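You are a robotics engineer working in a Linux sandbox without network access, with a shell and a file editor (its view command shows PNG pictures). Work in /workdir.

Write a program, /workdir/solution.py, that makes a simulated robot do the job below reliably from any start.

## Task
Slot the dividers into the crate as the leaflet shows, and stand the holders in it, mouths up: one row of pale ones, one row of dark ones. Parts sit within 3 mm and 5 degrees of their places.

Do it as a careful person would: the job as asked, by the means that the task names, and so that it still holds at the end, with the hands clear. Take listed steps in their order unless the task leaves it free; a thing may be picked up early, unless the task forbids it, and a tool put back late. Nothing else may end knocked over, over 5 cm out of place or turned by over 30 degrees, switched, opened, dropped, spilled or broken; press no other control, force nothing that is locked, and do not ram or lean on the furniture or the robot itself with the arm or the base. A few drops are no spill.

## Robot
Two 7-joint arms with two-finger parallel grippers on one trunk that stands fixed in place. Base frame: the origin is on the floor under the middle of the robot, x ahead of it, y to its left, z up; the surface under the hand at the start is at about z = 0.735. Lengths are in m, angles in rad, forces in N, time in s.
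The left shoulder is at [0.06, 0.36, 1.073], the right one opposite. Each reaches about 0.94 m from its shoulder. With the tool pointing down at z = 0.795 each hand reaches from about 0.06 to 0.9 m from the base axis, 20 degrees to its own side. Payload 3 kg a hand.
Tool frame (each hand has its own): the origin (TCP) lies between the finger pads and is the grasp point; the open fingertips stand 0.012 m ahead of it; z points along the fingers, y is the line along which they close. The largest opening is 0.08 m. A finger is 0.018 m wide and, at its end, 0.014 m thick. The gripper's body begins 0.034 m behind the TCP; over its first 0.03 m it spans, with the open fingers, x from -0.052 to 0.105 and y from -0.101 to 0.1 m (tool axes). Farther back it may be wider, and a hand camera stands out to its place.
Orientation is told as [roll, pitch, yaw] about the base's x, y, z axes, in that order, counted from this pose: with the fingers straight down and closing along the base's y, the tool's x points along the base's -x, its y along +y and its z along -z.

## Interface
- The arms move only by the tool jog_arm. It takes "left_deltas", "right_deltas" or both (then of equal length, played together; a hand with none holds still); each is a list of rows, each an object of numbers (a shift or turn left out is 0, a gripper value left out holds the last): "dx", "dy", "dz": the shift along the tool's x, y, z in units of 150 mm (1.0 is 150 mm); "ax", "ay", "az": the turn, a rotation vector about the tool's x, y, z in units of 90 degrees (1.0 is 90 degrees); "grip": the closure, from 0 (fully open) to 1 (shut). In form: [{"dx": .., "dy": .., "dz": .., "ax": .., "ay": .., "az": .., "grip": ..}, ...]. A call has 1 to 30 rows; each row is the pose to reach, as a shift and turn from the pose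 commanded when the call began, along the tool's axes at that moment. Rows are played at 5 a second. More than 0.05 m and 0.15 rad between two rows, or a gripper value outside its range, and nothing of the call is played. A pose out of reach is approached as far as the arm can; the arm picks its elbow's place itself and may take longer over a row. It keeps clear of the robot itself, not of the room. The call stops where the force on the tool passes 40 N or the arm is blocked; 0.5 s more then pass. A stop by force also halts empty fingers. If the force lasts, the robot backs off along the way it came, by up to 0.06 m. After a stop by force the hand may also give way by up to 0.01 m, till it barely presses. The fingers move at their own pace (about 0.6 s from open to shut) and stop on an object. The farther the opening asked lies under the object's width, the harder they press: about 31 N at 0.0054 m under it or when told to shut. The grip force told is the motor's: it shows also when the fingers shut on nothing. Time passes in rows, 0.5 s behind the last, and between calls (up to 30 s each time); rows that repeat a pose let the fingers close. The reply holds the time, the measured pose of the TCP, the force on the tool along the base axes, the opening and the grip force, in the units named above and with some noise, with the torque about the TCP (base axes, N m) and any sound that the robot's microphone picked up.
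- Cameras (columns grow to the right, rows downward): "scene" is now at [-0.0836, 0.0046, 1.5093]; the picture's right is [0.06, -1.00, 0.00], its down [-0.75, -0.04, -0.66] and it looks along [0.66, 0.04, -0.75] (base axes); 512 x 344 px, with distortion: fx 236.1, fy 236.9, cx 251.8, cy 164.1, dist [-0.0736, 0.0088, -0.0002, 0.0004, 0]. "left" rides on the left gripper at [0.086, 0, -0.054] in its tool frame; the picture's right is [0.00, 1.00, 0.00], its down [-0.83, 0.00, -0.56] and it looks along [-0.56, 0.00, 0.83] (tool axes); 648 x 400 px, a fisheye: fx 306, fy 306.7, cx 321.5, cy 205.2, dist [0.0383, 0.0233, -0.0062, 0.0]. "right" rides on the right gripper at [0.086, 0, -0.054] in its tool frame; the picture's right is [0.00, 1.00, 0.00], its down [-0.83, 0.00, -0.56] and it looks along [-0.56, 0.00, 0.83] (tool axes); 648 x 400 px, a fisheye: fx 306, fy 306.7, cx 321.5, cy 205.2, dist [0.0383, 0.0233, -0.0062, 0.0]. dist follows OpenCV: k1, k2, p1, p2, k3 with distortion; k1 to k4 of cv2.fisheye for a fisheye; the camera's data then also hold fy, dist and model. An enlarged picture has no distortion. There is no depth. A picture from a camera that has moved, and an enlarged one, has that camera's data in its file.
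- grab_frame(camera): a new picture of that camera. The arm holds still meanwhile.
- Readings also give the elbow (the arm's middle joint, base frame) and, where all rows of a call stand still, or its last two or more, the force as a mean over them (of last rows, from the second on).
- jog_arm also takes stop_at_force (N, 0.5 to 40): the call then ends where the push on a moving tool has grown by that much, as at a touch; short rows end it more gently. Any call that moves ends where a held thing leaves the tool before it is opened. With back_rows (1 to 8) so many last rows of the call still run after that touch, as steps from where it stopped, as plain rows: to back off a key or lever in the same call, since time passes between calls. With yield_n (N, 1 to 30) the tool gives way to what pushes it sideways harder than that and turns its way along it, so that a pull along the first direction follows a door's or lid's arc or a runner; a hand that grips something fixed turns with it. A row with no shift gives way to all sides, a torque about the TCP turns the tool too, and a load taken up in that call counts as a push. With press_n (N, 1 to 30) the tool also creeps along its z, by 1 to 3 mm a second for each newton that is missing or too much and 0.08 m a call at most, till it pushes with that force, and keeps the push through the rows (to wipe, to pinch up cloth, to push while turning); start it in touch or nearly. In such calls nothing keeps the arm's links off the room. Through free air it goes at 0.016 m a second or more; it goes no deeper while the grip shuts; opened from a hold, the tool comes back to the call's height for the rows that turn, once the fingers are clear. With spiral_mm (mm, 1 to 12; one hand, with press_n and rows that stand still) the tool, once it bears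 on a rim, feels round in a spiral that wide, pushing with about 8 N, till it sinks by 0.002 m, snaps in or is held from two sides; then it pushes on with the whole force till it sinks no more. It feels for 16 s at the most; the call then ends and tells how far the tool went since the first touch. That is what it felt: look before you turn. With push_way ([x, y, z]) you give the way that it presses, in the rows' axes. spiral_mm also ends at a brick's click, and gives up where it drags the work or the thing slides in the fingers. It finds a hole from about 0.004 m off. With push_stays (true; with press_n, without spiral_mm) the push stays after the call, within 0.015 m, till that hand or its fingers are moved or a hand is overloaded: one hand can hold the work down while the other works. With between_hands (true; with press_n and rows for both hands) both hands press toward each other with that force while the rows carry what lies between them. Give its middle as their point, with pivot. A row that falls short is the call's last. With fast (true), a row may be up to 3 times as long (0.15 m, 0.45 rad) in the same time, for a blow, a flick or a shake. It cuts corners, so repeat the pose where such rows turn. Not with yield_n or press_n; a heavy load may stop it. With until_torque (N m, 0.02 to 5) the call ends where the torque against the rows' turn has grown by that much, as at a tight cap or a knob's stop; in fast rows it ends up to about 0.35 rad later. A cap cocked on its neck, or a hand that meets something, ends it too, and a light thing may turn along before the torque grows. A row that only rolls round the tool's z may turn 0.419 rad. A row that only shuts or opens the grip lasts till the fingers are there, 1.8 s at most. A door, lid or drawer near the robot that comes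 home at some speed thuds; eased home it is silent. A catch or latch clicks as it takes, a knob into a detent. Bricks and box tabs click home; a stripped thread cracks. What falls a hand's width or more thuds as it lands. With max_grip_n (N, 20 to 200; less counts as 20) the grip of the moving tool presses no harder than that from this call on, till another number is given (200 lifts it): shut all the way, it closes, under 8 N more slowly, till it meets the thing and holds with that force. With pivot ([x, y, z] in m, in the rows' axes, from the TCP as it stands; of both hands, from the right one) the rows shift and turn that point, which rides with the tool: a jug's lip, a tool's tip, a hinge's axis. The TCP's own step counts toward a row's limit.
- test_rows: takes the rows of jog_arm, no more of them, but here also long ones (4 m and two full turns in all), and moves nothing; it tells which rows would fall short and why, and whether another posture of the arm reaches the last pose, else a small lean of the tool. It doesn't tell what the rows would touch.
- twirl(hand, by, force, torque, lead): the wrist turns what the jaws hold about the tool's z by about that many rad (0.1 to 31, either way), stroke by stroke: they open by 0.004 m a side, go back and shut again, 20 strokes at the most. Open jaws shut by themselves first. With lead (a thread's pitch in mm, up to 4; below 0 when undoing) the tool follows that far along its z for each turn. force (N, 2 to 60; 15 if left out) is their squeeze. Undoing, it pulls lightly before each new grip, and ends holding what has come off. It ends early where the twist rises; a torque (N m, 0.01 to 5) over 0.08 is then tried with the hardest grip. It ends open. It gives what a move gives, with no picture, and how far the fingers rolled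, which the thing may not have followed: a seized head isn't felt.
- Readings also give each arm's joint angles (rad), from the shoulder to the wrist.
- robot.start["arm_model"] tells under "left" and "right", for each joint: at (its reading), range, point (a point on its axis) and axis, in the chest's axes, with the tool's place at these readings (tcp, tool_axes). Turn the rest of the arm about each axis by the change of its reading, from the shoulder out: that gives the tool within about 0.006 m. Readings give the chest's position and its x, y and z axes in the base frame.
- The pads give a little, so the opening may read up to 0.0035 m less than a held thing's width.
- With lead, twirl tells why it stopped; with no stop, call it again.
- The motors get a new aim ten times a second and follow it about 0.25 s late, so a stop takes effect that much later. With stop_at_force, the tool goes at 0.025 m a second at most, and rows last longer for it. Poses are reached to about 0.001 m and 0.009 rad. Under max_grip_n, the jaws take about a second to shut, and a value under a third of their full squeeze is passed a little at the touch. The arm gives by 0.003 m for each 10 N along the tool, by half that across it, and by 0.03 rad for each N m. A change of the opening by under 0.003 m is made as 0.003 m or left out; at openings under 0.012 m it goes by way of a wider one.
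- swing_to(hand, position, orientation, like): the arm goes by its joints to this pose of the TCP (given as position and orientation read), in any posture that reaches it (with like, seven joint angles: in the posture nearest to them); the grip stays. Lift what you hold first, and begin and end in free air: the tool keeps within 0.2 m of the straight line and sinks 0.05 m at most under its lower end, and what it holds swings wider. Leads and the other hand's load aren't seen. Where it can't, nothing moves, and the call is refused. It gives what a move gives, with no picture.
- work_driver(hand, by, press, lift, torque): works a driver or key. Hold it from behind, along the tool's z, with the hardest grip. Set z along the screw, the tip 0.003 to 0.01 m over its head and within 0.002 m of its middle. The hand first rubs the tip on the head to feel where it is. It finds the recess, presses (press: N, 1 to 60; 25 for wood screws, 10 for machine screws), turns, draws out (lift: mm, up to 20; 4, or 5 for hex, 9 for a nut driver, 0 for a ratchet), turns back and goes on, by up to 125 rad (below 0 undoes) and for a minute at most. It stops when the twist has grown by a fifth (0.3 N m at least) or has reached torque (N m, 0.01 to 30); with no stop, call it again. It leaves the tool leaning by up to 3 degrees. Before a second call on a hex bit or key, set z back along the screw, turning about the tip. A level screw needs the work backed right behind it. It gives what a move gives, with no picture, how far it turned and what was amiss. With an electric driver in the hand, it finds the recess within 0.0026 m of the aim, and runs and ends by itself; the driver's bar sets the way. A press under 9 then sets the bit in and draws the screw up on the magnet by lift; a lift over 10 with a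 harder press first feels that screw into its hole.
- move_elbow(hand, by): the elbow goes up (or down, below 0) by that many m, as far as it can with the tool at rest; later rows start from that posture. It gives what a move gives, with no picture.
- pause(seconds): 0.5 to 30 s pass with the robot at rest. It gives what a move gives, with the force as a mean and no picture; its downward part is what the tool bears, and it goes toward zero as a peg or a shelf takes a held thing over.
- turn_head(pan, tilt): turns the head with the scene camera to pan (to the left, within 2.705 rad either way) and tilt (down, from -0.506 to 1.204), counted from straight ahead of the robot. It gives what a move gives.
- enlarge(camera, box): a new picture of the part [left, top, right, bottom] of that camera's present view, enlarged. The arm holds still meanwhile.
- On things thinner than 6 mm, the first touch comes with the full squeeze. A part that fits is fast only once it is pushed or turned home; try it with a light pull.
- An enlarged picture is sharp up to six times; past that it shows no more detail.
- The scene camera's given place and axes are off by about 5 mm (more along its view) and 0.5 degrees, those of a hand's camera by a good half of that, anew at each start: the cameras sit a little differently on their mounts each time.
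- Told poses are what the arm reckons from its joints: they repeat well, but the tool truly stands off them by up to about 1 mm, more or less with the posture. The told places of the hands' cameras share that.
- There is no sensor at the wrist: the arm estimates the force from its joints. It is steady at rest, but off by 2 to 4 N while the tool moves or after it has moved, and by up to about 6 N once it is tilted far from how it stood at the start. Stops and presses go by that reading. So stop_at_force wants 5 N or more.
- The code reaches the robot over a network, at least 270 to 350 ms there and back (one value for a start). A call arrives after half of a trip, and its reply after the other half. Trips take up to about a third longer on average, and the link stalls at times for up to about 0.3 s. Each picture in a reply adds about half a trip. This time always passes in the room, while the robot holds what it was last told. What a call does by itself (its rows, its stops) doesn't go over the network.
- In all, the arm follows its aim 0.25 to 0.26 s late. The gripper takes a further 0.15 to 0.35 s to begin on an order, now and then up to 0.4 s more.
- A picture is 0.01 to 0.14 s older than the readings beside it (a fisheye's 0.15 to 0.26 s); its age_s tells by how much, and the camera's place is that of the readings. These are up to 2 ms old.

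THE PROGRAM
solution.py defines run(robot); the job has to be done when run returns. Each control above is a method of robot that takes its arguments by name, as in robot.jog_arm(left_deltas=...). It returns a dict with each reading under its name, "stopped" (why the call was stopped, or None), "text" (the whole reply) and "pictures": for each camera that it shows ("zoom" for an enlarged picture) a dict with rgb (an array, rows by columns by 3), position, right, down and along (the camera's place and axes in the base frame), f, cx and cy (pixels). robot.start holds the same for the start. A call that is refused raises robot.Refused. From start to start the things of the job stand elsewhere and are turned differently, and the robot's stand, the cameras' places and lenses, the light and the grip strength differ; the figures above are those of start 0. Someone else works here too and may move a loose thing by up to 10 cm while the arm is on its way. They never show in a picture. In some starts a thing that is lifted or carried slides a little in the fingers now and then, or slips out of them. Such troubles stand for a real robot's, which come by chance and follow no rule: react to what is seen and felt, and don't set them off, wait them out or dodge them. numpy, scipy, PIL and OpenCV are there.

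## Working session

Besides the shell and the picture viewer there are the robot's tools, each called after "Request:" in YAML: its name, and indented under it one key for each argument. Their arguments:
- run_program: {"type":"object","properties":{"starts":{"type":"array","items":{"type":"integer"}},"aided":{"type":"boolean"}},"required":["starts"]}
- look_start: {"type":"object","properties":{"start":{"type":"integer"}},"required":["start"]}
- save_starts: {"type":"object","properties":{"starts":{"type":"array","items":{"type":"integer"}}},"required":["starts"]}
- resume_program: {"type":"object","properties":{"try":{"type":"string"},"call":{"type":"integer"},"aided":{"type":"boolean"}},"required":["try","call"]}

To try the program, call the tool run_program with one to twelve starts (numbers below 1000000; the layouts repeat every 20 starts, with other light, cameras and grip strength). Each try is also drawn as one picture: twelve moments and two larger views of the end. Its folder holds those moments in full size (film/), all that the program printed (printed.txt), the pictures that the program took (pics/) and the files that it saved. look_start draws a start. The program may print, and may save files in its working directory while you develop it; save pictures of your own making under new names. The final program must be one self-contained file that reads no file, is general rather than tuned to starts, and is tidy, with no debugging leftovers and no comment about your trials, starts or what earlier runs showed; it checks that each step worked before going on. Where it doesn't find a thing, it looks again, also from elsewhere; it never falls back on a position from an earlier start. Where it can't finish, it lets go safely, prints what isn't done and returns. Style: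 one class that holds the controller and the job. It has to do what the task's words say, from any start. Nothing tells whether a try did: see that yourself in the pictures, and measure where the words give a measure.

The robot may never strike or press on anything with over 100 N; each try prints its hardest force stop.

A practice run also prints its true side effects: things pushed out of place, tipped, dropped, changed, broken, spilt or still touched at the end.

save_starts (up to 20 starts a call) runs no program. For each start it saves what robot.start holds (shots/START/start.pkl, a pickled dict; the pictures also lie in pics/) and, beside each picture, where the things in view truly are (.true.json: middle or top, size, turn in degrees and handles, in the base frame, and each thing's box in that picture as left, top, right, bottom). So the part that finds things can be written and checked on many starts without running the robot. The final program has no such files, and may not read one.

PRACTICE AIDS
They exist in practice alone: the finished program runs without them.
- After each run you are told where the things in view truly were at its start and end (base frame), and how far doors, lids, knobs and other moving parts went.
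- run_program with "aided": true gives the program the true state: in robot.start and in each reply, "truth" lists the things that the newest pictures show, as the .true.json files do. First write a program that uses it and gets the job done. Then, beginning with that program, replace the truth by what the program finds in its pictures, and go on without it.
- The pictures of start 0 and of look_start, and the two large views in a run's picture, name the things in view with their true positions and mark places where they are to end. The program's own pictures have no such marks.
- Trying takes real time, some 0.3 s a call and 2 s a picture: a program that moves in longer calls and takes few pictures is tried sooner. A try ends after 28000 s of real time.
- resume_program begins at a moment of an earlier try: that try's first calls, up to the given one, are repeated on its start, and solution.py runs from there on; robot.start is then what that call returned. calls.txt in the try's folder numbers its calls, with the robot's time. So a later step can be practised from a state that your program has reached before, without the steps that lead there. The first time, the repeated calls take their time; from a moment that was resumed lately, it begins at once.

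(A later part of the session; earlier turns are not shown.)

```bash
cd /workdir && sed -n 421,820p src/c_job.py
```

```text
                           for thing, solids in zip(things, hiding) for view, shift in zip(views, shifts)]

        spread = [*(3 * [0.003] + 3 * [0.005]) * 2, *3 * [0.006], *3 * [0.009],
                  *(0.01, 0.01, 0.05) * len(things), *3 * len(views) * [0.0006]]
        start = np.r_[np.concatenate(list(self.errors.values())), np.zeros(len(spread) - 18)]
        scenes(fit_edges(scenes, spread, reaches, start)[0])
        self.trace("pads", [round(float(agreement(pads[k:k + 2])[0]), 2) for k in range(0, len(pads), 2)])

    def place_head(self, views):
        """Finds roughly how far the head's camera is off, from where it shows the measured crate."""
        model, pose = self.crate.model, self.crate.pose
        poses = np.array([frame(shift) @ pose for shift in product(np.linspace(-0.033, 0.033, 23), repeat=3)])
        scores = np.zeros(len(poses))
        for view in views:
            seen = in_sight(view, carry(pose, model.points), carry(pose, model.solids))
            if seen.sum() > 10:
                scores += seen.sum() * scan(view, model, poses, seen, 2)
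        fit = max((fit_pose(views, model, poses[k], NO_SOLIDS, (0.01, 0.01, 0.01, 0, 0, 0))
                   for k in np.argsort(-scores)[:6]), key=evidence)
        self.errors["scene"][:3] += (pose - fit.pose)[:3, 3] @ self.head[:3, :3]
        self.trace("head", fit, self.errors["scene"])

    def find_crate(self, views, region):
        """Looks for the crate in a region. Its y axis is made to point away from the robot."""
        known, self.crate = self.crate, None
        found = self.standing(views, "crate", region, np.arange(-180, 0, 2), 3, 0.002)
        self.trace("crate", found[:2])
        self.crate = found[0] if found and found[0].score > 0.3 else known
        return self.crate is not known

    def get_bearings(self):
        """Finds the crate, the leaflet and the parts, and calibrates the cameras on them."""
        views, centre = self.look_around(), ((0.33, 0.85), (-0.3, 0.35))
        overview = self.look("scene")
        self.fixtures = self.standing([overview], "leaflet", ((0.6, 1.15), (-0.4, 0.4)),
                                      np.arange(-130, -50, 1.5), 10, 0.004)[:1]
        head = [view for view in views if view.camera == "scene"]
        if not (self.find_crate(head, centre) or self.find_crate(self.study_spot((0.5, 0.0)), centre)):
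            return False
        close = [view for hand in HANDS for view in self.study(
            hand, self.crate.pose[:3, 3],
            heading(self.crate.pose) + np.pi / 2 - SIDE[hand] * np.array([-0.2, 1.25, 2.7]))]
        self.find_crate(close, centre)
        self.calibrate(close, [self.crate], (14, 12, 10, 8, 6, 4, 3, 2))
        views = self.look_around()
        self.place_head([view for view in views if view.camera == "scene"])
        self.calibrate(views + close, [self.crate], (6, 5, 4, 3, 2, 2))
        self.trace("calibrated", self.errors, self.crate, self.fixtures)
        for kind, count in (("pale", 24), ("long", 8), ("short", 30)):
            for thing in self.standing(views, kind, WORK_AREA, count=count):
                thing.kind = self.colour_of(views, thing) if kind in HOLDERS else kind
                wanted = sum(part.kind == thing.kind for part in self.parts) < COUNTS[thing.kind]
                if wanted and thing.score > 0.45 and self.stands_free(thing, thing.pose):
                    self.parts.append(thing)
        self.calibrate(views + close, [self.crate, *self.parts], (5, 4, 3, 2, 2))
        for leaflet in self.fixtures:
            leaflet.pose = fit_pose([overview, *views], leaflet.model, leaflet.pose, self.hiding(leaflet),
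                                    (0.02, 0.02, 0, 0, 0, 0.05), (20, 14, 8, 5, 3, 2)).pose
        self.trace("calibrated", self.errors, self.crate, self.parts, self.fixtures)
        self.fixtures += [self.new_thing(part.kind + " rack", part.pose) for part in self.parts
                          if part.kind not in HOLDERS]
        xs, ys, _ = np.transpose([thing.pose[:3, 3] for thing in (self.crate, *self.parts)])
        self.spots = np.array(list(product(np.arange(xs.min(), xs[0] + 0.12, 0.02),
                                           np.arange(ys.min(), ys.max() + 0.01, 0.02), [TABLE + 0.015])))
        for kind, count in COUNTS.items():
            for _ in range(count - sum(part.kind == kind for part in self.parts)):
                self.parts.append(self.new_thing(kind, self.crate.pose))
                self.parts[-1].state = "lost"
        return True

    def update_crate(self, views):
        """Measures the crate again, searching for it if it was moved. Returns success."""
        crate, model = self.crate, self.crate.model
        placed = [part for part in self.parts if part.state == "placed"]
        dividers = [part for part in placed if part.kind not in HOLDERS]
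        for part in dividers:
            model = joined(model, part.model, part.place)

        def refine(pose):
            for part in placed:
                part.pose = pose @ inverse(crate.pose) @ part.pose
            crate.pose = pose
            others = self.things([crate, *dividers]) + [load for load in self.held.values() if load]
            return fit_pose(views, model, pose, hulls(others), NEARLY_FLAT, (8, 5, 3, 2, 2))

        before = crate.pose
        fit = refine(before)
        if fit.score < 0.6:
            x, y, _ = before[:3, 3]
            rim = crate.model.top
            for _, x, y, yaw in search(views, crate.model.points[rim] + TABLE * UP, crate.model.ways[rim],
                                       ((x - 0.13, x + 0.13), (y - 0.13, y + 0.13)),
                                       heading(before) + np.radians(np.arange(-40, 40, 2)), 6, 0.002):
                fit = max(fit, refine(upright(x, y, TABLE, yaw)), key=lambda f: f.score)
        self.trace("crate", crate, fit.score, untwist(inverse(before) @ fit.pose))
        found = fit.score > GOOD_FIT
        refine(upright(*fit.pose[:2, 3], TABLE, heading(fit.pose)) if found else before)
        return found

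    def update(self, part, views):
        """Measures a loose part again where it was last seen. Returns whether it is there."""
        others = self.hiding(part)
        starts = [part.pose]
        if part.kind not in HOLDERS:
            starts.append(max((part.pose @ upright(x, 0, 0) for x in np.arange(-0.04, 0.04, 0.002)),
                              key=lambda pose: agreement([(v, part.model, pose, others) for v in views])[0]))
        fit = max((fit_pose(views, part.model, pose, others, FREE if part.astray else NEARLY_FLAT,
                            (8, 5, 3, 2, 2), frame(middle(part.model))) for pose in starts), key=evidence)
        self.trace("update", part, fit.score, untwist(inverse(part.pose) @ fit.pose))
        if fit.score > GOOD_FIT:
            part.pose = fit.pose if part.astray else upright(*fit.pose[:2, 3], part.pose[2, 3], heading(fit.pose))
        return fit.score > GOOD_FIT

    def find_standing(self, part, views, centre, span):
        """Looks for a lost part that stands upright near a point. Returns success."""
        for guess in self.standing(views, part.kind, [(at - span, at + span) for at in centre[:2]]):
            same = part.kind not in HOLDERS or self.colour_of(views, guess) == part.kind
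            if guess.score > 0.55 and same:
                part.pose, part.state, part.astray = guess.pose, "loose", False
                self.trace("standing", guess)
                return True
        return False

    def fallen(self, part, views, centre):
        """The best fit of a lost part in any orientation near a point, or in one of its places."""
        model, others, pivot = part.model, self.hiding(part), frame(middle(part.model))
        views = [unexplained(view, self.things()) for view in views]

        def best(poses, reaches):
            fits = [fit_pose(views, model, pose, others, FREE, reaches, pivot) for pose in poses]
            self.trace("fits", " ".join(f"{fit.score:.2f}" for fit in fits))
            return sorted((fit for fit in fits if self.stands_free(part, fit.pose, 0.1)),
                          key=lambda fit: -fit.score * fit.count / (fit.count + 60))

        places = [self.crate.pose @ place for place in self.free_places(part.kind)]
        flips = [pivot @ turned(*vector) @ inverse(pivot) for vector in ((0, 0, 0), (np.pi, 0, 0))]
        fits = best(places + search_space(views, model, centre, self.things(), 48), (10, 8, 6, 4, 3))
        fits = best([fit.pose @ flip for fit in fits[:4] for flip in flips], (8, 6, 4, 3, 2, 2))
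        return fits[0] if fits else Record(score=0.0, count=0)

    def search_for(self, part):
        """Looks closely for a lost part, from where it was last seen outward. Returns success."""
        last = carry(part.pose, middle(part.model))[:2]
        areas = sorted(product((0.42, 0.7), (-0.45, -0.15, 0.15, 0.45)), key=lambda area: np.linalg.norm(area - last))
        best, shown = Record(score=GOOD_FIT), None
        for centre in (last, *areas):
            views = self.study_spot(centre)
            if self.find_standing(part, views, centre, 0.17):
                return True
            fit = self.fallen(part, views, centre)
            if fit.score > best.score and fit.count > 250:
                best, shown = fit, views
            if best.score > SURE_FIT:
                break
        if shown:
            part.pose, part.state, part.astray = best.pose, "loose", True
            self.trace("fallen", part, best)
            self.settle(part, shown)
        return bool(shown)

    def find_lost(self):
        """Checks all loose things, then searches for the lost ones. Returns success."""
        views = self.look_around()
        self.update_crate(views)
        for part in self.parts:
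            if part.state == "loose" and not self.update(part, views):
                part.state = "lost"
        lost = [part for part in self.parts if part.state == "lost"]
        lost = [part for part in lost if not self.find_standing(part, views, part.pose[:3, 3], 0.2)]
        return all(self.search_for(part) for part in lost)

    def measure_load(self, hand, own):
        """Measures how the part lies in the fingers, where it can slide and swivel between the
        pads. The hand's own picture shows that poorly, so the other cameras look on from aside.
        Returns how far the part's corners have moved there since it was last measured, or None
        if it doesn't show."""
        load, tool = self.held[hand], own.tool
        others, clasp = hulls(self.things()), inverse(load.grip.pose)
        load.pose = tool @ load.grasp
        views = [own, *(self.zoom_on(load, camera) for camera in (OTHER[hand], "scene"))]
        for view in views[1:]:
            fit = fit_pose([view], self.crate.model, self.crate.pose, self.hiding(self.crate),
                           (0.0015, 0.0015, 0.0015, 0, 0, 0))
            view.told = self.crate.pose @ inverse(fit.pose) @ view.told
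        self.trace("views", hand, views)

        def refine(grasp):
            return fit_pose(views, load.model, tool @ grasp, others, IN_FINGERS, (5, 4, 3, 2, 2), inverse(grasp))

        def slide(grasp):
            return untwist(grasp @ load.grip.pose) * (1, 0, 1, 0, 1, 0)

        before = slide(load.grasp)
        fit = refine(twist(before) @ clasp)
        for swivel in (0.4, 1.8):
            grasps = np.array([twist(before + (x, 0, z, 0, pitch, 0)) @ clasp for x, z, pitch in product(
                np.linspace(-0.012, 0.012, 13), np.linspace(-0.008, 0.016, 13), np.arange(-swivel, swivel, 0.025))])
            scores = np.zeros(len(grasps))
            for view in views:
                seen = in_sight(view, carry(load.pose, load.model.points),
                                np.vstack([carry(load.pose, load.model.solids), others]))
                if seen.sum() > 10:
                    scores += seen.sum() * scan(view, load.model, tool @ grasps, seen, 1.5)
            other = max((refine(grasps[k]) for k in np.argsort(-scores)[:5]), key=lambda f: f.score)
            self.trace("  fits", fit.score, other.score, untwist(inverse(tool) @ other.pose @ load.grip.pose))
            if other.score > fit.score + 0.04:
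                fit = other
            if fit.score > GOOD_FIT:
                load.pose, load.grasp = fit.pose, inverse(tool) @ fit.pose
                break
        self.trace("load", load, fit.score, untwist(load.grasp @ load.grip.pose))
        corners = carry(clasp, load.model.hull[0])
        moved = np.abs(carry(twist(slide(load.grasp)), corners) - carry(twist(before), corners)).max()
        return moved if fit.score > 0.35 else None

    # ---- planning

    def free_places(self, kind):
        """The empty places for this kind in the crate's frame, from left to right."""
        if kind == "long":
            places = [upright(0, 0, CRATE_FLOOR)]
        elif kind == "short":
            places = [upright(k * PITCH, 0, CRATE_FLOOR, np.pi / 2) for k in (-1, 0, 1)]
        else:
            row = PITCH / 2 if kind == "pale" else -PITCH / 2
            places = [upright(k * PITCH, row, CRATE_FLOOR) for k in (-1.5, -0.5, 0.5, 1.5)]
        taken = [part.place for part in self.parts if part.state == "placed"]
        return [place for place in places if not any(np.allclose(place, t) for t in taken)]

    @staticmethod
    def approach(tool):
        """Tool poses that sample the ways to and from a working pose."""
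        return ([tool @ upright(0, 0, -back) for back in (0, 0.03, 0.06, 0.10)]
                + [upright(0, 0, up) @ tool for up in (0.04, 0.14)])

    def cost(self, hand, tool, opening, without):
        """The cost of gripping or letting go at a tool pose."""
        poses = self.approach(tool)
        strain = max(self.strain(hand, poses[k]) for k in (0, 3, -1))
        if strain > 1:
            return 5 * UNFIT + strain
        room = self.clearance(hand_skin(opening), poses[:1], without)
        if room >= 0.003:
            room = min(room, self.clearance(hand_skin(opening), poses[1:], without))
        return strain + (UNFIT - 100 * room + 1 if room < 0.003 else 200 * max(0, 0.012 - room))

    def effort(self, hand, part, tool):
        """A cost that favours the nearer hand, and shuns what has failed on this part before."""
        failed = sum(h == hand and np.allclose(pose, tool, atol=0.02) for h, pose in part.failures)
        return 2 * np.linalg.norm(tool[:3, 3] - self.shoulder(hand)) + 5 * failed

    def pickups(self, part, pose, grips, without):
        """All fit ways to take a part at this pose with one of these grips, the cheapest first."""
        plans = []
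        for grip, symmetry in product(grips, symmetries(part.kind)):
            tool = pose @ symmetry @ grip.way_in
            for hand in HANDS if from_above(tool) else ():
                cost = grip.cost + self.cost(hand, tool, grip.opening, [part, *without])
                cost += self.effort(hand, part, tool)
                if cost < UNFIT:
                    plans.append(Record(cost=cost, hand=hand, part=part, grip=grip, symmetry=symmetry,
                                        tools=[tool], goal=None))
        return sorted(plans, key=lambda plan: plan.cost)

    def best_place(self, hand, part, grip, grasp, without=()):
        """(cost, place, the same place turned to suit the hand) for a part that a hand holds."""
        places = self.free_places(part.kind)[::SIDE[hand]]
        strays = hulls([p for p in self.things([part, *without]) if p.astray])
        options = []
        for (k, place), symmetry in product(enumerate(places), symmetries(part.kind)):
            pose = self.crate.pose @ place @ symmetry
            body = np.vstack([carry(upright(0, 0, z) @ pose, skin(part.model.hull, 0.01)) for z in (0, 0.06)])
            cost = self.cost(hand, pose @ inverse(grasp), grip.opening, [part, *without]) + 3 * k
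            options.append((cost + UNFIT * (distances(body, strays).min() < 0.001), place, place @ symmetry))
            if symmetry[0, 0] < 0 and k == 0 and min(option[0] for option in options) < 1:
                break
        return min(options, key=lambda option: option[0])

    def direct_plans(self, part, without=()):
        """Plans that take a part straight into the crate."""
        plans, seen = [], []
        for plan in self.pickups(part, part.pose, pinches(part.kind, SKEWS if part.astray else (0,)), without):
            if not any(hand == plan.hand and grip is plan.grip for hand, grip in seen):
                seen.append((plan.hand, plan.grip))
                cost, _, place = self.best_place(plan.hand, part, plan.grip, inverse(plan.grip.pose), without)
                plan.cost += cost
                plan.tools.append(self.crate.pose @ place @ plan.grip.pose)
                plans.append(plan)
        return [plan for plan in plans if plan.cost < UNFIT]

    def free_spots(self, part, need):
        """A few bare spots on the table; while dividers are due, well away from their work."""
        room = np.minimum(distances(self.spots, self.hiding(part)), distances(self.spots + 0.09 * UP, self.lane))
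        busy = [p for p in self.parts if p.kind not in HOLDERS and p.state != "placed"]
        away = distances(self.spots, hulls(busy + [self.crate])) if busy else 0.2
        rank = (np.minimum(room, need + 0.03) + 2 * np.minimum(away, 0.15)
                - 0.08 * np.linalg.norm(self.spots[:, :2] - (0.45, part.pose[1, 3] / 2), axis=1))
        spots = []
        for k in np.argsort(-rank):
            if room[k] > need and all(np.linalg.norm(self.spots[k] - spot) > 0.08 for spot in spots):
                spots.append(self.spots[k])
        return spots[:4]

    def bare_poses(self, part, need, count):
        """(cost, pose) for frames on the bare spots, each turned `count` times by 45 degrees."""
        return [(0.5 * k, upright(x, y, TABLE, turns * np.pi / 4))
                for k, (x, y, _) in enumerate(self.free_spots(part, need)) for turns in range(count)]

    def holder_rests(self, holder, without=()):
        """(cost, pose) for the ways to leave a holder on the table: upright, or else lying so that
        a slanting grip can stand it up next."""
        slanting = [grip for grip in holder_grips() if np.isclose(grip.pose[2, 2], -np.sqrt(0.5))]
        rests = self.bare_poses(holder, 0.058, 2)
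        for cost, spot in self.bare_poses(holder, 0.075, 8):
            pose = spot @ lying(holder.kind)
            rests += [(4 + cost + plan.cost, pose) for plan in self.pickups(holder, pose, slanting, without)[:1]]
        return rests

    def best_rest(self, hand, part, grip, grasp, rests, without=()):
        """(cost, pose): the one of these rests that is best for a grip, turned to suit the hand."""
        options = [(9 * UNFIT, None)]
        for (cost, rest), symmetry in product(rests, symmetries(part.kind)):
            tool = rest @ symmetry @ inverse(grasp)
            if from_above(tool):
                options.append((cost + self.cost(hand, tool, grip.opening, [part, *without]), rest @ symmetry))
        return min(options, key=lambda option: option[0])

    @staticmethod
    def meeting(hand, grip):
        """A divider's pose in mid-air at which this hand's grip and the pinch of the other hand
        both come from their own sides."""
        a, b = grip.pose[:3, 2] * (0, 1, 1), grip.taker.pose[:3, 2]
        leftward = SIDE[hand] * (b - a) / np.linalg.norm(b - a)
        upward = np.cross((1, 0, 0), leftward)
        upward *= -1 if upward @ (a + b) > 0 else 1
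        axes = np.array([np.cross(leftward, upward), leftward, upward])
        spot = 0.48, 0, max(1.03, SAFE_LEVEL + 0.8 * grip.dangle)
        return frame(spot - axes @ (grip.pose[:3, 3] + grip.taker.pose[:3, 3]) / 2, axes)

    def rescue_plans(self, part, without=()):
        """Plans that pass a divider to the other hand, or set a holder on a bare spot."""
        pickups = self.pickups(part, part.pose, rescue_grips(part.kind), without)
        plans = [plan for stands_it_up in (True, False)
                 for plan in [plan for plan in pickups if from_above(plan.grip.pose) == stands_it_up][:20]]
        rests = self.holder_rests(part, without) if plans and part.kind in HOLDERS else []
        for plan in plans:
            grip, taker = plan.grip, plan.grip.taker
            if taker:
                plan.goal = self.meeting(plan.hand, grip)
                cost = taker.cost + self.best_place(OTHER[plan.hand], part, taker, inverse(taker.pose), without)[0]
            else:
                cost, plan.goal = self.best_rest(plan.hand, part, grip, inverse(grip.pose), rests, without)
            plan.cost += cost
            if plan.cost < UNFIT:
                plan.tools.append(plan.goal @ grip.pose)
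        return [plan for plan in plans if plan.cost < UNFIT]

    def way_out(self, part, flat, way, without):
        """The least shift along `way` after which a part that lies flat can be gripped, with the
        tool's pose for that grip; None if something is in the way or the work area ends."""
        low, high = self.spots.min(0) - 0.03, self.spots.max(0) + 0.03
        solids = hulls(self.things([part, *without]))
        body = carry(part.pose, skin(part.model.hull, 0.01))
        for shift in np.arange(0.02, 0.2, 0.02)[:, None] * way:
            centre = (body.mean(0) + shift)[:2]
            if (centre < low[:2]).any() or (centre > high[:2]).any() or distances(body + shift, solids).min() < -0.006:
                return None
            plans = self.pickups(part, frame(shift) @ flat, rescue_grips(part.kind), without)
            if plans and plans[0].cost < UNFIT / 2:
                return shift + 0.015 * way, plans[0].tools[0]
        return None

    def push_plans(self, part, without=(), rise=0.012):
        """Plans that push a fallen part into the open with the shut fingertips, along its length
        if they can. They press on its top only if it lies flat to within `rise`."""
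        size, centre = np.ptp(part.model.hull[0], axis=0), carry(part.pose, middle(part.model))
        x, y, z = part.pose[:3, size.argmax()]
        level, plans = upright(*centre[:2], TABLE, np.arctan2(y, x)), []
        for angles in ((0, 180), (90, 270), (30, 150, 210, 330)) if abs(z) < 0.7 else ():
            for track in (level @ turned(0, 0, angle) for angle in np.radians(angles)):
                out = self.way_out(part, level @ lying(part.kind), track[:3, 0], without)
                for extra, spot, on_top in self.touches(part, track, rise) if out else ():
                    plans += self.strokes(part, spot, on_top, *out, extra, without)
            if plans:
                break
        return plans

    @staticmethod
    def touches(part, track, rise):
        """(cost, frame, whether on top) for the spots from which fingertips can move a part along
        a track's x axis: behind it, or on it, where friction takes it along."""
        body = carry(inverse(track) @ part.pose, skin(part.model.hull, 0.003))
        flat = body[:, 2].max() < np.ptp(part.model.hull[0], axis=0).min() + rise
        for y in (0, -0.017, 0.017):
            x, _, z = body[np.abs(body[:, 1] - y) < 0.012].T
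            height = max(z[x < x.min() + 0.005].mean() - 0.003, 0.001)
            yield 80 * abs(y), track @ upright(x.min() - 0.006, y, height), False
            for at in x.max() * np.array([0.45, 0.85, 0.05]) if flat else ():
                yield 4 + 80 * abs(y), track @ upright(at, y, z[np.abs(x - at + 0.01) < 0.014].max()), True
```

```bash
cd /workdir && sed -n 821,1206p src/c_job.py; cat src/z_harness.py; cat chk.py
```

```text
    def strokes(self, part, spot, on_top, shift, then, extra, without):
        """All fit ways to set the fingertips' front edge on a spot and move them by `shift`."""
        plans = []
        for yaw, tilt in product(np.arange(4) * np.pi / 2, ((0, 0), (-0.37, 0), (0.37, 0), (0, -0.37), (0, 0.37))):
            axes = turn((*tilt, 0)) @ turn((0, 0, yaw)) @ TOOL_DOWN
            x, _, z = axes @ hand_solids(0)[[4, 6]].reshape(-1, 3).T
            start = spot @ frame((-x.max(), -FINGERTIP * axes[1, 2], -z.min()), axes)
            end = frame(shift) @ start
            for hand in HANDS:
                cost = self.cost(hand, start, 0, [part, *without] if on_top else without)
                for share in (1, 0.67, 0.33) if cost < UNFIT else ():
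                    cost = max(cost, self.cost(hand, frame(share * shift) @ start, 0, [part, *without]))
                cost += extra + 20 * np.linalg.norm(shift) + 4 * np.linalg.norm(tilt) + self.effort(hand, part, start)
                if cost < UNFIT:
                    plans.append(Record(cost=cost, hand=hand, part=part, grip=None, on_top=on_top,
                                        tools=[start, end, then]))
        return plans

    def clearing_plans(self, part, planners):
        """Plans that move a loose holder out of the way of a planner's work on this part."""
        holders = [p for p in self.parts if p.kind in HOLDERS and p.state == "loose" and p is not part]
        plans = next(filter(None, (planner(part, holders) for planner in planners)), None)
        if not plans:
            return []
        options = []
        for plan in sorted(plans, key=lambda plan: plan.cost)[:12]:
            lane = np.vstack([carry(pose, hand_solids(plan.grip.opening if plan.grip else 0))
                              for tool in plan.tools for pose in self.approach(tool)])
            blocking = [p for p in holders if distances(carry(p.pose, skin(p.model.hull, 0.005)), lane).min() < 0.005]
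            options.append((plan.cost + 3 * len(blocking), blocking or [p for p in holders if p.astray], lane))
        _, blocking, self.lane = min(options, key=lambda option: option[0])
        return ([plan for holder in blocking for plan in self.rescue_plans(holder)]
                or [plan for holder in blocking if holder.astray for plan in self.push_plans(holder)])

    def plans(self, kind):
        """Lists of moves toward placing a part of this kind, from the plainest to the last resort."""
        loose = [part for part in self.parts if part.kind == kind and part.state == "loose"]
        astray, standing = ([part for part in loose if part.astray == flag] for flag in (True, False))
        direct, rescue, push = self.direct_plans, self.rescue_plans, self.push_plans
        for parts, planners in ((astray, (direct, rescue)), (standing, (direct,)), (astray, (push,)),
                                (standing, (rescue,)), (astray, (partial(push, rise=0.1),))):
            for planner in planners:
                yield [plan for part in parts for plan in planner(part)]
            yield [plan for part in parts for plan in self.clearing_plans(part, planners)]

    def feasible(self, plan):
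        """Whether the arm can reach all of a plan, once the other hand has made room."""
        pick, put = plan.tools[:2]
        self.stand_by(OTHER[plan.hand], pick[:3, 3])
        return self.in_reach(plan.hand, [self.approach(pick)[3], pick, self.approach(pick)[-1],
                                         self.approach(put)[-1], put])

    def next_plan(self, kind):
        """The best next move that an arm can reach, as it stands or else from a plain posture."""
        for plans in filter(None, self.plans(kind)):
            for _ in range(2):
                plan = next(filter(self.feasible, sorted(plans, key=lambda plan: plan.cost)[:24]), None)
                if plan:
                    return plan
                self.park(*HANDS)
        return None

    # ---- handling parts

    def holding(self, hand):
        """Whether the part is still in the fingers; if not, it counts as lost."""
        load = self.held[hand]
        if load and (abs(self.opening(hand) - load.grip.width) > 0.004 + 0.08 * load.grip.width
                     or not self.squeezing(hand)):
            load.pose = self.tool(hand) @ load.grasp
            self.trace("lost", load, self.opening(hand))
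            load.state, self.held[hand] = "lost", None
            self.set_opening(hand, max(load.grip.opening, min(self.opening(hand) + 0.01, MAX_OPENING)))
        return self.held[hand] is not None

    def close_on(self, hand, part, grip):
        """Shuts the fingers. Returns whether they hold the part as planned."""
        self.set_opening(hand, 0)
        self.trace("gripped", part, self.opening(hand), grip.width)
        excess = self.opening(hand) - grip.width
        if not (self.squeezing(hand) and -0.003 - 0.05 * grip.width < excess < 0.004 + 0.024 * abs(grip.skew)):
            self.set_opening(hand, grip.opening)
            return False
        part.state, part.grip, part.grasp, self.held[hand] = "held", grip, inverse(grip.pose), part
        return True

    def hover(self, plan, opening):
        """Brings the hand over a part and measures it from there. Returns whether it is there."""
        hand, part, tool = plan.hand, plan.part, plan.tools[0]
        part.failures.append((hand, tool))
        above = tool @ upright(0, 0, -0.10)
        above[2, 3] += max(0, SAFE_LEVEL - 0.01 - carry(above, hand_skin(opening))[:, 2].min())
        if not self.travel(hand, above, opening):
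            return False
        views = [self.look(hand)]
        if part.astray or part.kind not in HOLDERS:
            views.append(self.zoom_on(part))
        if not self.update(part, views):
            part.state = "lost"
        return part.state == "loose"

    def push(self, plan):
        """Moves a part along gently with the fingertips. Afterwards it has to be found again."""
        hand, part, before = plan.hand, plan.part, plan.part.pose
        if not self.hover(plan, 0):
            return
        moved = carry(part.pose, middle(part.model)) - carry(before, middle(part.model))
        if np.linalg.norm(moved) > 0.005:
            return
        start, end = (upright(*moved[:2], 0) @ tool for tool in plan.tools[:2])
        press = dict(press_n=7, push_way=(-start[2, :3]).tolist()) if plan.on_top else {}
        self.move(hand, start @ upright(0, 0, -0.10))
        self.move(hand, upright(0, 0, -0.008 * plan.on_top) @ start, 0.005, stop_at_force=7)
        self.trace("push", plan.on_top, untwist(inverse(start) @ self.tool(hand)))
        if self.tool(hand)[2, 3] < start[2, 3] + 0.003 + 0.01 * plan.on_top:
            self.move(hand, frame((end - start)[:3, 3]) @ self.aim[hand], 0.005,
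                      stop_at_force=22 if press else 12, **press)
            self.aim[hand] = self.tool(hand)
            part.pose = upright(*(self.aim[hand] - start)[:2, 3], 0) @ part.pose
            self.trace("pushed", untwist(inverse(end) @ self.tool(hand)))
        self.move(hand, frame(0.004 * (start - end)[:3, 3] / np.linalg.norm(start - end)) @ self.aim[hand])
        self.back_off(hand, 0.10)
        part.state = "lost"

    def pick(self, plan):
        """Looks at the part from near, grips it and lifts it. Returns success."""
        hand, part, grip, tool = plan.hand, plan.part, plan.grip, plan.tools[0]
        if not self.hover(plan, grip.opening):
            return False
        goal = part.pose @ plan.symmetry @ grip.way_in
        if np.abs(goal - tool).max() > 0.002 and self.cost(hand, goal, grip.opening, [part]) > UNFIT:
            return False
        self.move(hand, goal @ upright(0, 0, -0.10 if part.astray else -0.035))
        self.move(hand, goal, 0.005, stop_at_force=8)
        short_by = np.linalg.norm(goal[:3, 3] - self.tool(hand)[:3, 3])
        self.trace("descended", short_by)
        if short_by > 0.005 or not self.close_on(hand, part, grip):
            self.back_off(hand, 0.08)
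            part.state = "lost"
            return False
        part.failures.pop()
        part.source = part.pose
        way = part.pose[:3, 2] if lean(part.pose) < 0.5 else UP
        self.move(hand, frame(0.06 * way) @ self.aim[hand], 0.012)
        return self.holding(hand)

    def release(self, hand, pose):
        """Opens the fingers on a part that rests at this pose, and draws the hand back."""
        load = self.held[hand]
        self.set_opening(hand, load.grip.opening)
        load.state, load.pose, self.held[hand] = "loose", pose, None
        self.back_off(hand, 0.10)

    def sight(self, hand):
        """Measures the crate and the part that is held over it. Returns the tool's pose in the
        picture and how far the part has moved in the fingers, or None if either is gone."""
        if not self.holding(hand):
            return None
        view = self.look(hand)
        self.held[hand].pose = view.tool @ self.held[hand].grasp
        if not (self.update_crate([view])
                or self.update_crate([self.look(OTHER[hand]), self.zoom_on(self.crate)])):
            return None
        moved = self.measure_load(hand, view)
        return None if moved is None else (view.tool, moved)

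    def align(self, hand, place, height, tolerance):
        """Brings the held part exactly over its place, going by the cameras. Returns success."""
        load = self.held[hand]
        for attempt in range(5):
            seen = self.sight(hand)
            if not seen:
                return False
            goal = upright(0, 0, height) @ self.crate.pose @ place @ inverse(load.grasp)
            ends = carry(load.grasp, load.model.hull[0, :4])
            off = np.abs(carry(goal, ends) - carry(seen[0], ends))
            self.trace("off", off.max(0))
            if off[:, :2].max() < tolerance + 0.0002 * attempt and off.max() < 0.003:
                return True
            if off[:, :2].max() > 0.03 and height < SAFE_HEIGHT:
                return False
            self.move(hand, goal @ inverse(seen[0]) @ self.aim[hand])
        return False

    def lower(self, hand, place, level):
        """Lowers the held part straight down to a level over its seat, or on to the seat.
        Returns whether it got there without shifting in the fingers."""
        load = self.held[hand]
        seat = (self.crate.pose @ place @ inverse(load.grasp))[2, 3]
        goal = upright(0, 0, seat + (level or -0.003) - self.aim[hand][2, 3]) @ self.aim[hand]
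        for force in (9,) if load.kind in HOLDERS else (10, 14, 18):
            self.move(hand, goal, 0.005, stop_at_force=force)
            left = self.tool(hand)[2, 3] - seat - level
            self.trace("lowered", level, left, self.readings[hand + "_ft_force"])
            if left < 0.002 or not self.holding(hand):
                break
        seen = self.sight(hand)
        return bool(seen) and seen[1] < 0.003 and left < 0.003

    def insert(self, hand, place):
        """One try at getting the held part from high over its place down on to the crate's floor."""
        load, rim = self.held[hand], CRATE_H - CRATE_FLOOR
        if load.kind in HOLDERS:
            return (self.align(hand, place, SAFE_HEIGHT, 0.0008)
                    and self.lower(hand, place, 0.02) and self.lower(hand, place, 0))
        return (self.align(hand, place, SAFE_HEIGHT, 0.004)
                and self.move(hand, upright(0, 0, rim + 0.01) @ self.crate.pose @ place @ inverse(load.grasp), 0.02)
                and self.align(hand, place, rim + 0.01, 0.0005)
                and self.lower(hand, place, rim - 0.01) and self.lower(hand, place, 0))

    def put(self, hand):
        """Puts the held part into the crate and checks that it sits there."""
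        load = self.held[hand]
        for _ in range(4):
            cost, place, suited = self.best_place(hand, load, load.grip, load.grasp)
            if cost > UNFIT:
                return
            over = upright(0, 0, SAFE_HEIGHT) @ self.crate.pose @ suited @ inverse(load.grasp)
            if self.travel(hand, over) and self.insert(hand, suited):
                self.release(hand, self.crate.pose @ suited)
                load.state, load.place, load.astray = "placed", place, False
                view = self.look(hand)
                self.update_crate([view])
                self.check(load, [view])
                return
            self.rise(hand, max(0, over[2, 3] - self.aim[hand][2, 3]), 0.01)
            if not self.holding(hand):
                return

    def set_down(self, hand, goal):
        """Sets the held part down at a pose outside the crate."""
        load = self.held[hand]
        high = upright(0, 0, SAFE_LEVEL - TABLE) @ goal
        self.travel(hand, high @ inverse(load.grasp))
        if self.holding(hand):
            self.measure_load(hand, self.look(hand))
            self.move(hand, high @ inverse(load.grasp))
            self.move(hand, upright(0, 0, -0.004) @ goal @ inverse(load.grasp), 0.005, stop_at_force=8)
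        if self.holding(hand):
            self.trace("set down", untwist(inverse(goal) @ self.tool(hand) @ load.grasp))
            self.release(hand, goal)
            load.astray = lean(goal) > 0.1
            if not self.update(load, [self.look(hand)]):
                load.state = "lost"

    def take_over_grip(self, giver, part):
        """The best pinch and symmetry by which the other hand can take the held divider, or None."""
        taker, options = OTHER[giver], []
        for pinch, symmetry in product(pinches(part.kind), symmetries(part.kind)):
            tool = part.pose @ symmetry @ pinch.pose
            gap, strain = hand_gap(part.grip, self.tool(giver), pinch, tool), self.strain(taker, tool)
            if gap > 0.003 and strain < 2:
                cost = self.best_place(taker, part, pinch, inverse(pinch.pose))[0]
                options.append((cost + pinch.cost + strain + 500 * max(0, 0.01 - gap), pinch, symmetry))
        return min(options, key=lambda option: option[0])[1:] if options else None

    def hand_over(self, plan):
        """Passes the held divider to the other hand. Returns success."""
        giver, taker, part = plan.hand, OTHER[plan.hand], plan.part
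        if not (self.travel(giver, plan.tools[1]) and self.holding(giver)):
            return False
        part.astray = True
        choice = self.measure_load(giver, self.look(giver)) is not None and self.take_over_grip(giver, part)
        if not choice:
            return False
        pinch, symmetry = choice
        near = part.pose @ symmetry @ pinch.pose @ upright(0, 0, -0.08)
        if not (self.cross(taker, near @ upright(0, 0, -0.08), pinch.opening) and self.move(taker, near)):
            return False
        self.measure_load(giver, self.look(giver))
        self.update(part, [self.look(taker), self.zoom_on(part)])
        goal = part.pose @ symmetry @ pinch.pose
        self.move(taker, goal @ upright(0, 0, -0.035))
        self.move(taker, goal, 0.005, stop_at_force=8)
        opening = part.grip.opening
        if not (self.holding(giver) and self.close_on(taker, part, pinch)):
            self.back_off(taker, 0.08)
            return False
        self.held[giver] = None
        self.set_opening(giver, opening)
        self.back_off(giver, 0.14)
        return self.holding(taker)

    def let_go(self, hand):
        """Sets down what the hand still holds: a holder on a bare spot and a divider in its rack,
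        or else where it was taken from, or wherever there is room for it as it hangs."""
        if not self.holding(hand):
            return
        load = self.held[hand]
        rests = (self.holder_rests(load) if load.kind in HOLDERS else
                 [(0, rack.pose) for rack in self.fixtures if rack.kind == load.kind + " rack"])
        hanging = frame(axes=TOOL_DOWN) @ load.grasp
        corners = carry(hanging, load.model.hull[0])
        hanging[:3, 3] -= *corners[:, :2].mean(0), corners[:, 2].min()
        rests += [(10 + cost, spot @ hanging) for cost, spot in self.bare_poses(load, 0.05, 8)]
        rests = [(cost, pose) for cost, pose in rests if self.stands_free(load, pose)] + [(8, load.source)]
        goal = self.best_rest(hand, load, load.grip, load.grasp, rests)[1]
        self.set_down(hand, load.source if goal is None else goal)

    def check(self, part, views):
        """Whether a placed part sits in its place. If not, it is loose or lost again."""
        place = self.crate.pose @ part.place
        fit = fit_pose(views, part.model, place, self.hiding(part), (0.003, 0.003, 0, 0, 0, 0.05))
        miss = untwist(inverse(place) @ fit.pose)
        self.trace("check", part, fit, miss)
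        if fit.score < 0.45 and fit.count > 40:
            part.state = "lost"
        elif part.kind in HOLDERS and (np.hypot(*miss[:2]) > 0.0025 or abs(miss[5]) > np.radians(4)):
            part.state, part.pose, part.astray = "loose", fit.pose, True
        return part.state == "placed"

    def settle(self, part, views):
        """Counts a part as placed if it was found standing in one of its places."""
        for place, symmetry in product(self.free_places(part.kind), symmetries(part.kind)):
            miss = untwist(inverse(self.crate.pose @ place @ symmetry) @ part.pose)
            if np.linalg.norm(miss[:3]) < 0.003 and np.linalg.norm(miss[3:]) < np.radians(5):
                part.state, part.place, part.astray = "placed", place, False
                self.check(part, views)

    def inspect(self, kinds):
        """Looks at the placed parts of these kinds from two sides. Returns whether all sit well."""
        hand = max(HANDS, key=lambda h: -abs(self.aim[h][1, 3] - self.crate.pose[1, 3]))
        yaw = heading(self.crate.pose) + np.pi / 2
        views = self.study(hand, self.crate.pose[:3, 3], yaw - SIDE[hand] * np.array([-0.5, 1.0]))
        if not views or not self.update_crate(views):
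            views = self.look_around()
            self.update_crate(views)
        return all([self.check(part, views) for part in self.parts
                    if part.kind in kinds and part.state == "placed"])

    # ---- the job

    def trace(self, *items):
        pass

    def carry_out(self, plan):
        hand = plan.hand
        if plan.grip is None:
            self.push(plan)
        elif self.pick(plan):
            if plan.grip.taker:
                if self.hand_over(plan):
                    self.put(OTHER[hand])
            elif plan.goal is None:
                self.put(hand)
            else:
                self.set_down(hand, plan.goal)
        for hand in HANDS:
            self.let_go(hand)

    def fill(self, kinds):
        """Places all parts of these kinds, kind after kind, and inspects them. Returns success."""
        for _ in range(40):
            if any(part.state == "lost" for part in self.parts) and not self.find_lost():
                return False
            kind = next((kind for kind in kinds if self.free_places(kind)), None)
            if kind is None:
                if self.inspect(kinds):
                    return True
                continue
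            plan = self.next_plan(kind) or self.find_lost() and self.next_plan(kind)
            if not plan:
                return False
            self.trace("plan", plan.part, plan.hand, plan.cost, plan.grip)
            self.carry_out(plan)
        return False

    def run(self):
        try:
            done = self.get_bearings() and self.fill(("long", "short")) and self.fill(HOLDERS)
        except self.robot.Refused as refusal:
            print("The robot refused a call:", refusal)
            done = False
        for hand in HANDS:
            with suppress(self.robot.Refused):
                self.let_go(hand)
                self.park(hand)
        if done:
            print("Done: the dividers and both rows of holders are in the crate.")
        else:
            print("Not done. Still to be put into the crate:",
                  {kind: len(self.free_places(kind)) for kind in COUNTS})


def run(robot):
    CrateJob(robot).run()


# ======== development harness (not part of the final program)
import pickle as _pickle, time as _time
class _Spy:
    def __init__(s, robot):
        s.r = robot; s.start = robot.start; s.Refused = robot.Refused; s.n = 0; s.truth = robot.start.get("truth", []); s.log = []
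        s.clock = 0; s.t0 = _time.time()
    def __getattr__(s, name):
        f = getattr(s.r, name)
        def call(**k):
            if s.n >= 900 or _time.time() - s.t0 > 3000: raise SystemExit('dev cap')
            out = f(**k); s.n += 1
            s.truth = out.get("truth", s.truth); s.clock = out.get("clock", s.clock)
            extra = [l for l in out["text"].split("\n") if l and not l.startswith(("clock", "left_", "right_", "chest", "head pan", "taken", "left joints", "right joints"))]
            extra = [e for e in extra if "has an f, cx" not in e and "every row" not in e and "as was asked" not in e and "stops so far" not in e]
            if extra: print(f"   [{s.n}] TEXT", [e.split("; the commanded")[0] for e in extra])
            kept = {a: b for a, b in out.items() if a != "text" or name == "test_rows"}
            kept["pictures"] = {c: dict(p, rgb=cv2.imencode(".png", p["rgb"])[1]) for c, p in out.get("pictures", {}).items()}
            s.log.append((name, k, kept))
            return out
        return call
_NAMES = {"crate": "carrying crate", "long": "long divider", "short": "short divider", "pale": "bare holder", "dark": "stained holder", "leaflet": "leaflet"}
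_HH = {"crate": .035, "long": .029, "short": .029, "pale": .059, "dark": .059, "leaflet": .1325}
def _fmt(job, x):
    if isinstance(x, Record) and hasattr(x, "kind"):
        if "rack" in x.kind: return x.kind
        c = carry(x.pose, (0, 0, _HH[x.kind])); t = [t for t in job.robot.truth if t["name"] == _NAMES[x.kind]]
        s = f"{x.kind}({c[0]:.3f},{c[1]:.3f},{c[2]:.3f} y{np.degrees(heading(x.pose)):.1f} l{np.degrees(lean(x.pose)):.1f} s{x.score:.2f}" + (f" b{x.bright:.0f}" if hasattr(x, "bright") else "")
        if t:
            t = min(t, key=lambda t: np.linalg.norm(c - t["centre"])); d = (c - t["centre"]) * 1000
            s += f" err {d[0]:.1f},{d[1]:.1f},{d[2]:.1f} {wrap(np.degrees(heading(x.pose)) - t['yaw'], 90 if x.kind in HOLDERS else 180):.1f}d t{t['tilt']}"
        return s + ")"
    if isinstance(x, Record) and hasattr(x, "way_in"): return f"grip[{np.round(x.pose[:3,3]*1000).tolist()} z{np.round(x.pose[:3,2],2).tolist()} w{x.width*1000:.0f} sk{x.skew}" + (f" taker{x.taker.pose[0,3]}]" if x.taker else "]")
    if isinstance(x, Record) and hasattr(x, "count"): return f"fit[s{x.score:.2f} n{x.count:.0f} e{np.round(x.errors * 1000, 1).tolist()}]"
    if isinstance(x, np.ndarray): return "m" + str(np.round(x * 1000, 1).tolist())
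    if isinstance(x, dict): return str({k: _fmt(job, v) for k, v in x.items()})
    if isinstance(x, list) and x and isinstance(x[0], Record): return "".join("\n      " + _fmt(job, v) for v in x)
    if isinstance(x, float): return f"{x:.4f}"
    return str(x)[:40] if items_short(x) else str(x)
def items_short(x): return isinstance(x, str) and x.startswith("stopped")
_CASES = []
def _trace(job, *items):
    if items[0] == "views":
        return
        load = job.held[items[1]]
        vs = [dict(camera=v.camera, pic=dict(v.lens, rgb=cv2.imencode(".png", v.lens["rgb"])[1]), told=v.told.copy(), error=v.error.copy(), hands=v.hands, tool=v.tool, opening=v.opening) for v in items[2]]
        _CASES.append(dict(n=job.robot.n, hand=items[1], kind=load.kind, grip=load.grip.pose, grasp=load.grasp.copy(), views=vs, others=hulls(job.things()),
                           truth=[t for t in job.robot.truth if t["name"] == _NAMES[load.kind]], things=[(t.kind, t.pose.copy()) for t in job.things()]))
        return
    print(f"[{job.robot.n} {job.robot.clock:.0f}s]", *[_fmt(job, x) for x in items], flush=True)
    if items[0] in ("truth", "lost"):
        print("   TRUTH", [(t["name"][:5], t["centre"], t["yaw"], t["tilt"]) for t in job.robot.truth if t["tilt"]])
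CrateJob.trace = _trace
def run(robot):
    spy = _Spy(robot); t0 = _time.time(); c0 = _time.process_time()
    job = CrateJob(spy)
    try:
        job.run()
    except SystemExit:
        print('DEV CAP')
    finally:
        print("real", round(_time.time() - t0), "cpu", round(_time.process_time() - c0), "calls", spy.n)
        print(" " * 2500)
        _pickle.dump(_CASES, open("cases.pkl", "wb"))
        _pickle.dump((robot.start, spy.log), open("log.pkl", "wb"))
"""stdin lines: start: cx cy yaw | L x y yaw | S x y yaw ; ... | H x y yaw ; ...   (mm, deg)"""
import sys,numpy as np
for line in sys.stdin:
    if not line.strip(): continue
    name,rest=line.split(':'); g=[[list(map(float,p.split())) for p in part.split(';') if p.strip()] for part in rest.split('|')]
    cx,cy,cw=g[0][0]; cw=(cw%180)-180; c,s=np.cos(np.radians(cw)),np.sin(np.radians(cw)); out=[]
    for kind,items,places,off,per in zip('LSPD',g[1:],([(0,0)],[(k*76,0) for k in (-1,0,1)],[(k*76,38) for k in (-1.5,-.5,.5,1.5)],[(k*76,-38) for k in (-1.5,-.5,.5,1.5)]),(0,90,0,0),(180,180,90,90)):
        e=[min(np.hypot((x-cx)*c+(y-cy)*s-a,-(x-cx)*s+(y-cy)*c-b) for a,b in places) for x,y,w in items]
        d=[abs((w-cw-off+per/2)%per-per/2) for x,y,w in items]
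        out.append(f"{kind}{len(items)} {max(e,default=0):.1f}mm {max(d,default=0):.0f}d")
    print(name,' | '.join(out))
```

Request:
run_program:
  starts: [1,25,21,14]
  aided: true

```text
start 1: the program ran to its end; ended at 801 s after 337 calls; force stops 0; side effects: none; picture: runs/024_start1/film.png
truly, at the start (base frame, m): carrying crate middle [0.534, 0.105, 0.77], turned -78.0 degrees; long divider middle [0.385, 0.1, 0.772], turned -90.0 degrees; short divider middle [0.59, -0.15, 0.772], turned 0.0 degrees; short divider middle [0.59, -0.205, 0.772], turned 0.0 degrees; short divider middle [0.59, -0.26, 0.772], turned 0.0 degrees; bare holder middle [0.382, 0.415, 0.794], turned -55.0 degrees; bare holder middle [0.591, 0.5, 0.794], turned -144.0 degrees; bare holder middle [0.684, 0.37, 0.794], turned -87.0 degrees; bare holder middle [0.643, -0.358, 0.794], turned 32.0 degrees; stained holder middle [0.387, 0.573, 0.794], turned 71.0 degrees; stained holder middle [0.558, 0.39, 0.794], turned -71.0 degrees; stained holder middle [0.714, 0.473, 0.794], turned 28.0 degrees; stained holder middle [0.385, -0.22, 0.794], turned -137.0 degrees; leaflet middle [0.857, 0.082, 0.868], turned -106.0 degrees
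truly, at the end (base frame, m): carrying crate middle [0.534, 0.105, 0.77], turned -78.0 degrees; long divider middle [0.534, 0.105, 0.772], turned -78.0 degrees; short divider middle [0.55, 0.031, 0.772], turned 12.0 degrees; short divider middle [0.519, 0.179, 0.772], turned -168.0 degrees; short divider middle [0.534, 0.105, 0.772], turned -168.0 degrees; bare holder middle [0.382, 0.415, 0.794], turned -55.0 degrees; bare holder middle [0.591, 0.5, 0.794], turned -144.0 degrees; bare holder middle [0.684, 0.37, 0.794], turned -87.0 degrees; bare holder middle [0.643, -0.358, 0.794], turned 32.0 degrees; stained holder middle [0.387, 0.573, 0.794], turned 71.0 degrees; stained holder middle [0.558, 0.39, 0.794], turned -71.0 degrees; stained holder middle [0.714, 0.473, 0.794], turned 28.0 degrees; stained holder middle [0.461, 0.481, 0.794], turned 45.0 degrees

start 25: the program ran to its end; ended at 710 s after 183 calls; force stops 0; side effects: none; picture: runs/024_start25/film.png
truly, at the start (base frame, m): carrying crate middle [0.525, -0.098, 0.77], turned -91.0 degrees; long divider middle [0.335, -0.1, 0.772], turned -90.0 degrees; short divider middle [0.54, -0.35, 0.772], turned 0.0 degrees; short divider middle [0.54, -0.405, 0.772], turned 0.0 degrees; short divider middle [0.54, -0.46, 0.772], turned 0.0 degrees; bare holder middle [0.364, 0.204, 0.794], turned 99.0 degrees; bare holder middle [0.554, 0.256, 0.794], turned 66.0 degrees; bare holder middle [0.579, 0.141, 0.794], turned -172.0 degrees; bare holder middle [0.421, -0.541, 0.794], turned -168.0 degrees; stained holder middle [0.357, 0.361, 0.794], turned -78.0 degrees; stained holder middle [0.466, 0.138, 0.794], turned -80.0 degrees; stained holder middle [0.693,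 0.283, 0.794], turned -65.0 degrees; stained holder middle [0.374, -0.356, 0.794], turned 99.0 degrees; leaflet middle [0.821, -0.065, 0.868], turned -83.0 degrees; work gloves middle [0.852, 0.348, 0.748], turned -78.0 degrees
truly, at the end (base frame, m): carrying crate middle [0.525, -0.098, 0.77], turned -91.0 degrees; long divider middle [0.525, -0.098, 0.772], turned -91.0 degrees; short divider middle [0.54, -0.35, 0.772], turned 0.0 degrees; short divider middle [0.54, -0.404, 0.772], turned 0.0 degrees; short divider middle [0.54, -0.421, 0.769], turned 0.0 degrees; bare holder middle [0.364, 0.204, 0.794], turned 99.0 degrees; bare holder middle [0.554, 0.256, 0.794], turned 66.0 degrees; bare holder middle [0.579, 0.141, 0.794], turned -172.0 degrees; bare holder middle [0.421, -0.541, 0.794], turned -168.0 degrees; stained holder middle [0.357, 0.361, 0.794], turned -78.0 degrees; stained holder middle [0.466, 0.138, 0.794], turned -80.0 degrees; stained holder middle [0.693, 0.283, 0.794], turned -65.0 degrees; stained holder middle [0.374, -0.356, 0.794], turned 99.0 degrees

start 21: the program ran to its end; ended at 814 s after 325 calls; force stops 0; side effects: none; picture: runs/024_start21/film.png
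truly, at the start (base frame, m): carrying crate middle [0.534, 0.105, 0.77], turned -78.0 degrees; long divider middle [0.385, 0.1, 0.772], turned -90.0 degrees; short divider middle [0.59, -0.15, 0.772], turned 0.0 degrees; short divider middle [0.59, -0.205, 0.772], turned 0.0 degrees; short divider middle [0.59, -0.26, 0.772], turned 0.0 degrees; bare holder middle [0.382, 0.415, 0.794], turned -55.0 degrees; bare holder middle [0.591, 0.5, 0.794], turned -144.0 degrees; bare holder middle [0.684, 0.37, 0.794], turned -87.0 degrees; bare holder middle [0.643, -0.358, 0.794], turned 32.0 degrees; stained holder middle [0.387, 0.573, 0.794], turned 71.0 degrees; stained holder middle [0.558, 0.39, 0.794], turned -71.0 degrees; stained holder middle [0.714, 0.473, 0.794], turned 28.0 degrees; stained holder middle [0.385, -0.22, 0.794], turned -137.0 degrees; leaflet middle [0.857, 0.082, 0.868], turned -106.0 degrees; marker pen middle [0.89, -0.34, 0.744], turned -65.0 degrees
truly, at the end (base frame, m): carrying crate middle [0.534, 0.105, 0.77], turned -78.0 degrees; long divider middle [0.535, 0.105, 0.772], turned -78.0 degrees; short divider middle [0.55, 0.031, 0.772], turned 12.0 degrees; short divider middle [0.535, 0.105, 0.772], turned -168.0 degrees; short divider middle [0.519, 0.179, 0.772], turned -168.0 degrees; bare holder middle [0.382, 0.415, 0.794], turned -55.0 degrees; bare holder middle [0.591, 0.5, 0.794], turned -144.0 degrees; bare holder middle [0.684, 0.37, 0.794], turned -87.0 degrees; bare holder middle [0.643, -0.358, 0.794], turned 32.0 degrees; stained holder middle [0.387, 0.573, 0.794], turned 71.0 degrees; stained holder middle [0.558, 0.39, 0.794], turned -71.0 degrees; stained holder middle [0.714, 0.473, 0.794], turned 28.0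 degrees; stained holder middle [0.421, -0.317, 0.794], turned -90.0 degrees

start 14: the program ran to its end; ended at 832 s after 347 calls; force stops 0; side effects: none; picture: runs/024_start14/film.png
truly, at the start (base frame, m): carrying crate middle [0.571, 0.11, 0.77], turned -102.0 degrees; long divider middle [0.385, 0.1, 0.772], turned -90.0 degrees; short divider middle [0.59, -0.15, 0.772], turned 0.0 degrees; short divider middle [0.59, -0.205, 0.772], turned 0.0 degrees; short divider middle [0.59, -0.26, 0.772], turned 0.0 degrees; bare holder middle [0.364, 0.329, 0.794], turned 12.0 degrees; bare holder middle [0.731, 0.493, 0.794], turned -34.0 degrees; bare holder middle [0.605, 0.457, 0.794], turned -20.0 degrees; bare holder middle [0.634, -0.359, 0.794], turned -11.0 degrees; stained holder middle [0.416, 0.445, 0.794], turned -156.0 degrees; stained holder middle [0.522, 0.355, 0.794], turned -86.0 degrees; stained holder middle [0.365, 0.569, 0.794], turned -91.0 degrees; stained holder middle [0.434, -0.161, 0.794], turned 9.0 degrees; leaflet middle [0.865, 0.004, 0.868], turned -80.0 degrees
truly, at the end (base frame, m): carrying crate middle [0.572, 0.11, 0.77], turned -102.0 degrees; long divider middle [0.572, 0.11, 0.772], turned -102.0 degrees; short divider middle [0.556, 0.036, 0.772], turned 168.0 degrees; short divider middle [0.572, 0.11, 0.772], turned 168.0 degrees; short divider middle [0.588, 0.185, 0.772], turned 168.0 degrees; bare holder middle [0.364, 0.329, 0.794], turned 12.0 degrees; bare holder middle [0.731, 0.493, 0.794], turned -34.0 degrees; bare holder middle [0.605, 0.457, 0.794], turned -20.0 degrees; bare holder middle [0.634, -0.359, 0.794], turned -11.0 degrees; stained holder middle [0.416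, 0.445, 0.794], turned -156.0 degrees; stained holder middle [0.522, 0.355, 0.794], turned -86.0 degrees; stained holder middle [0.365, 0.569, 0.794], turned -91.0 degrees; stained holder middle [0.502, 0.539, 0.794], turned -180.0 degrees
```

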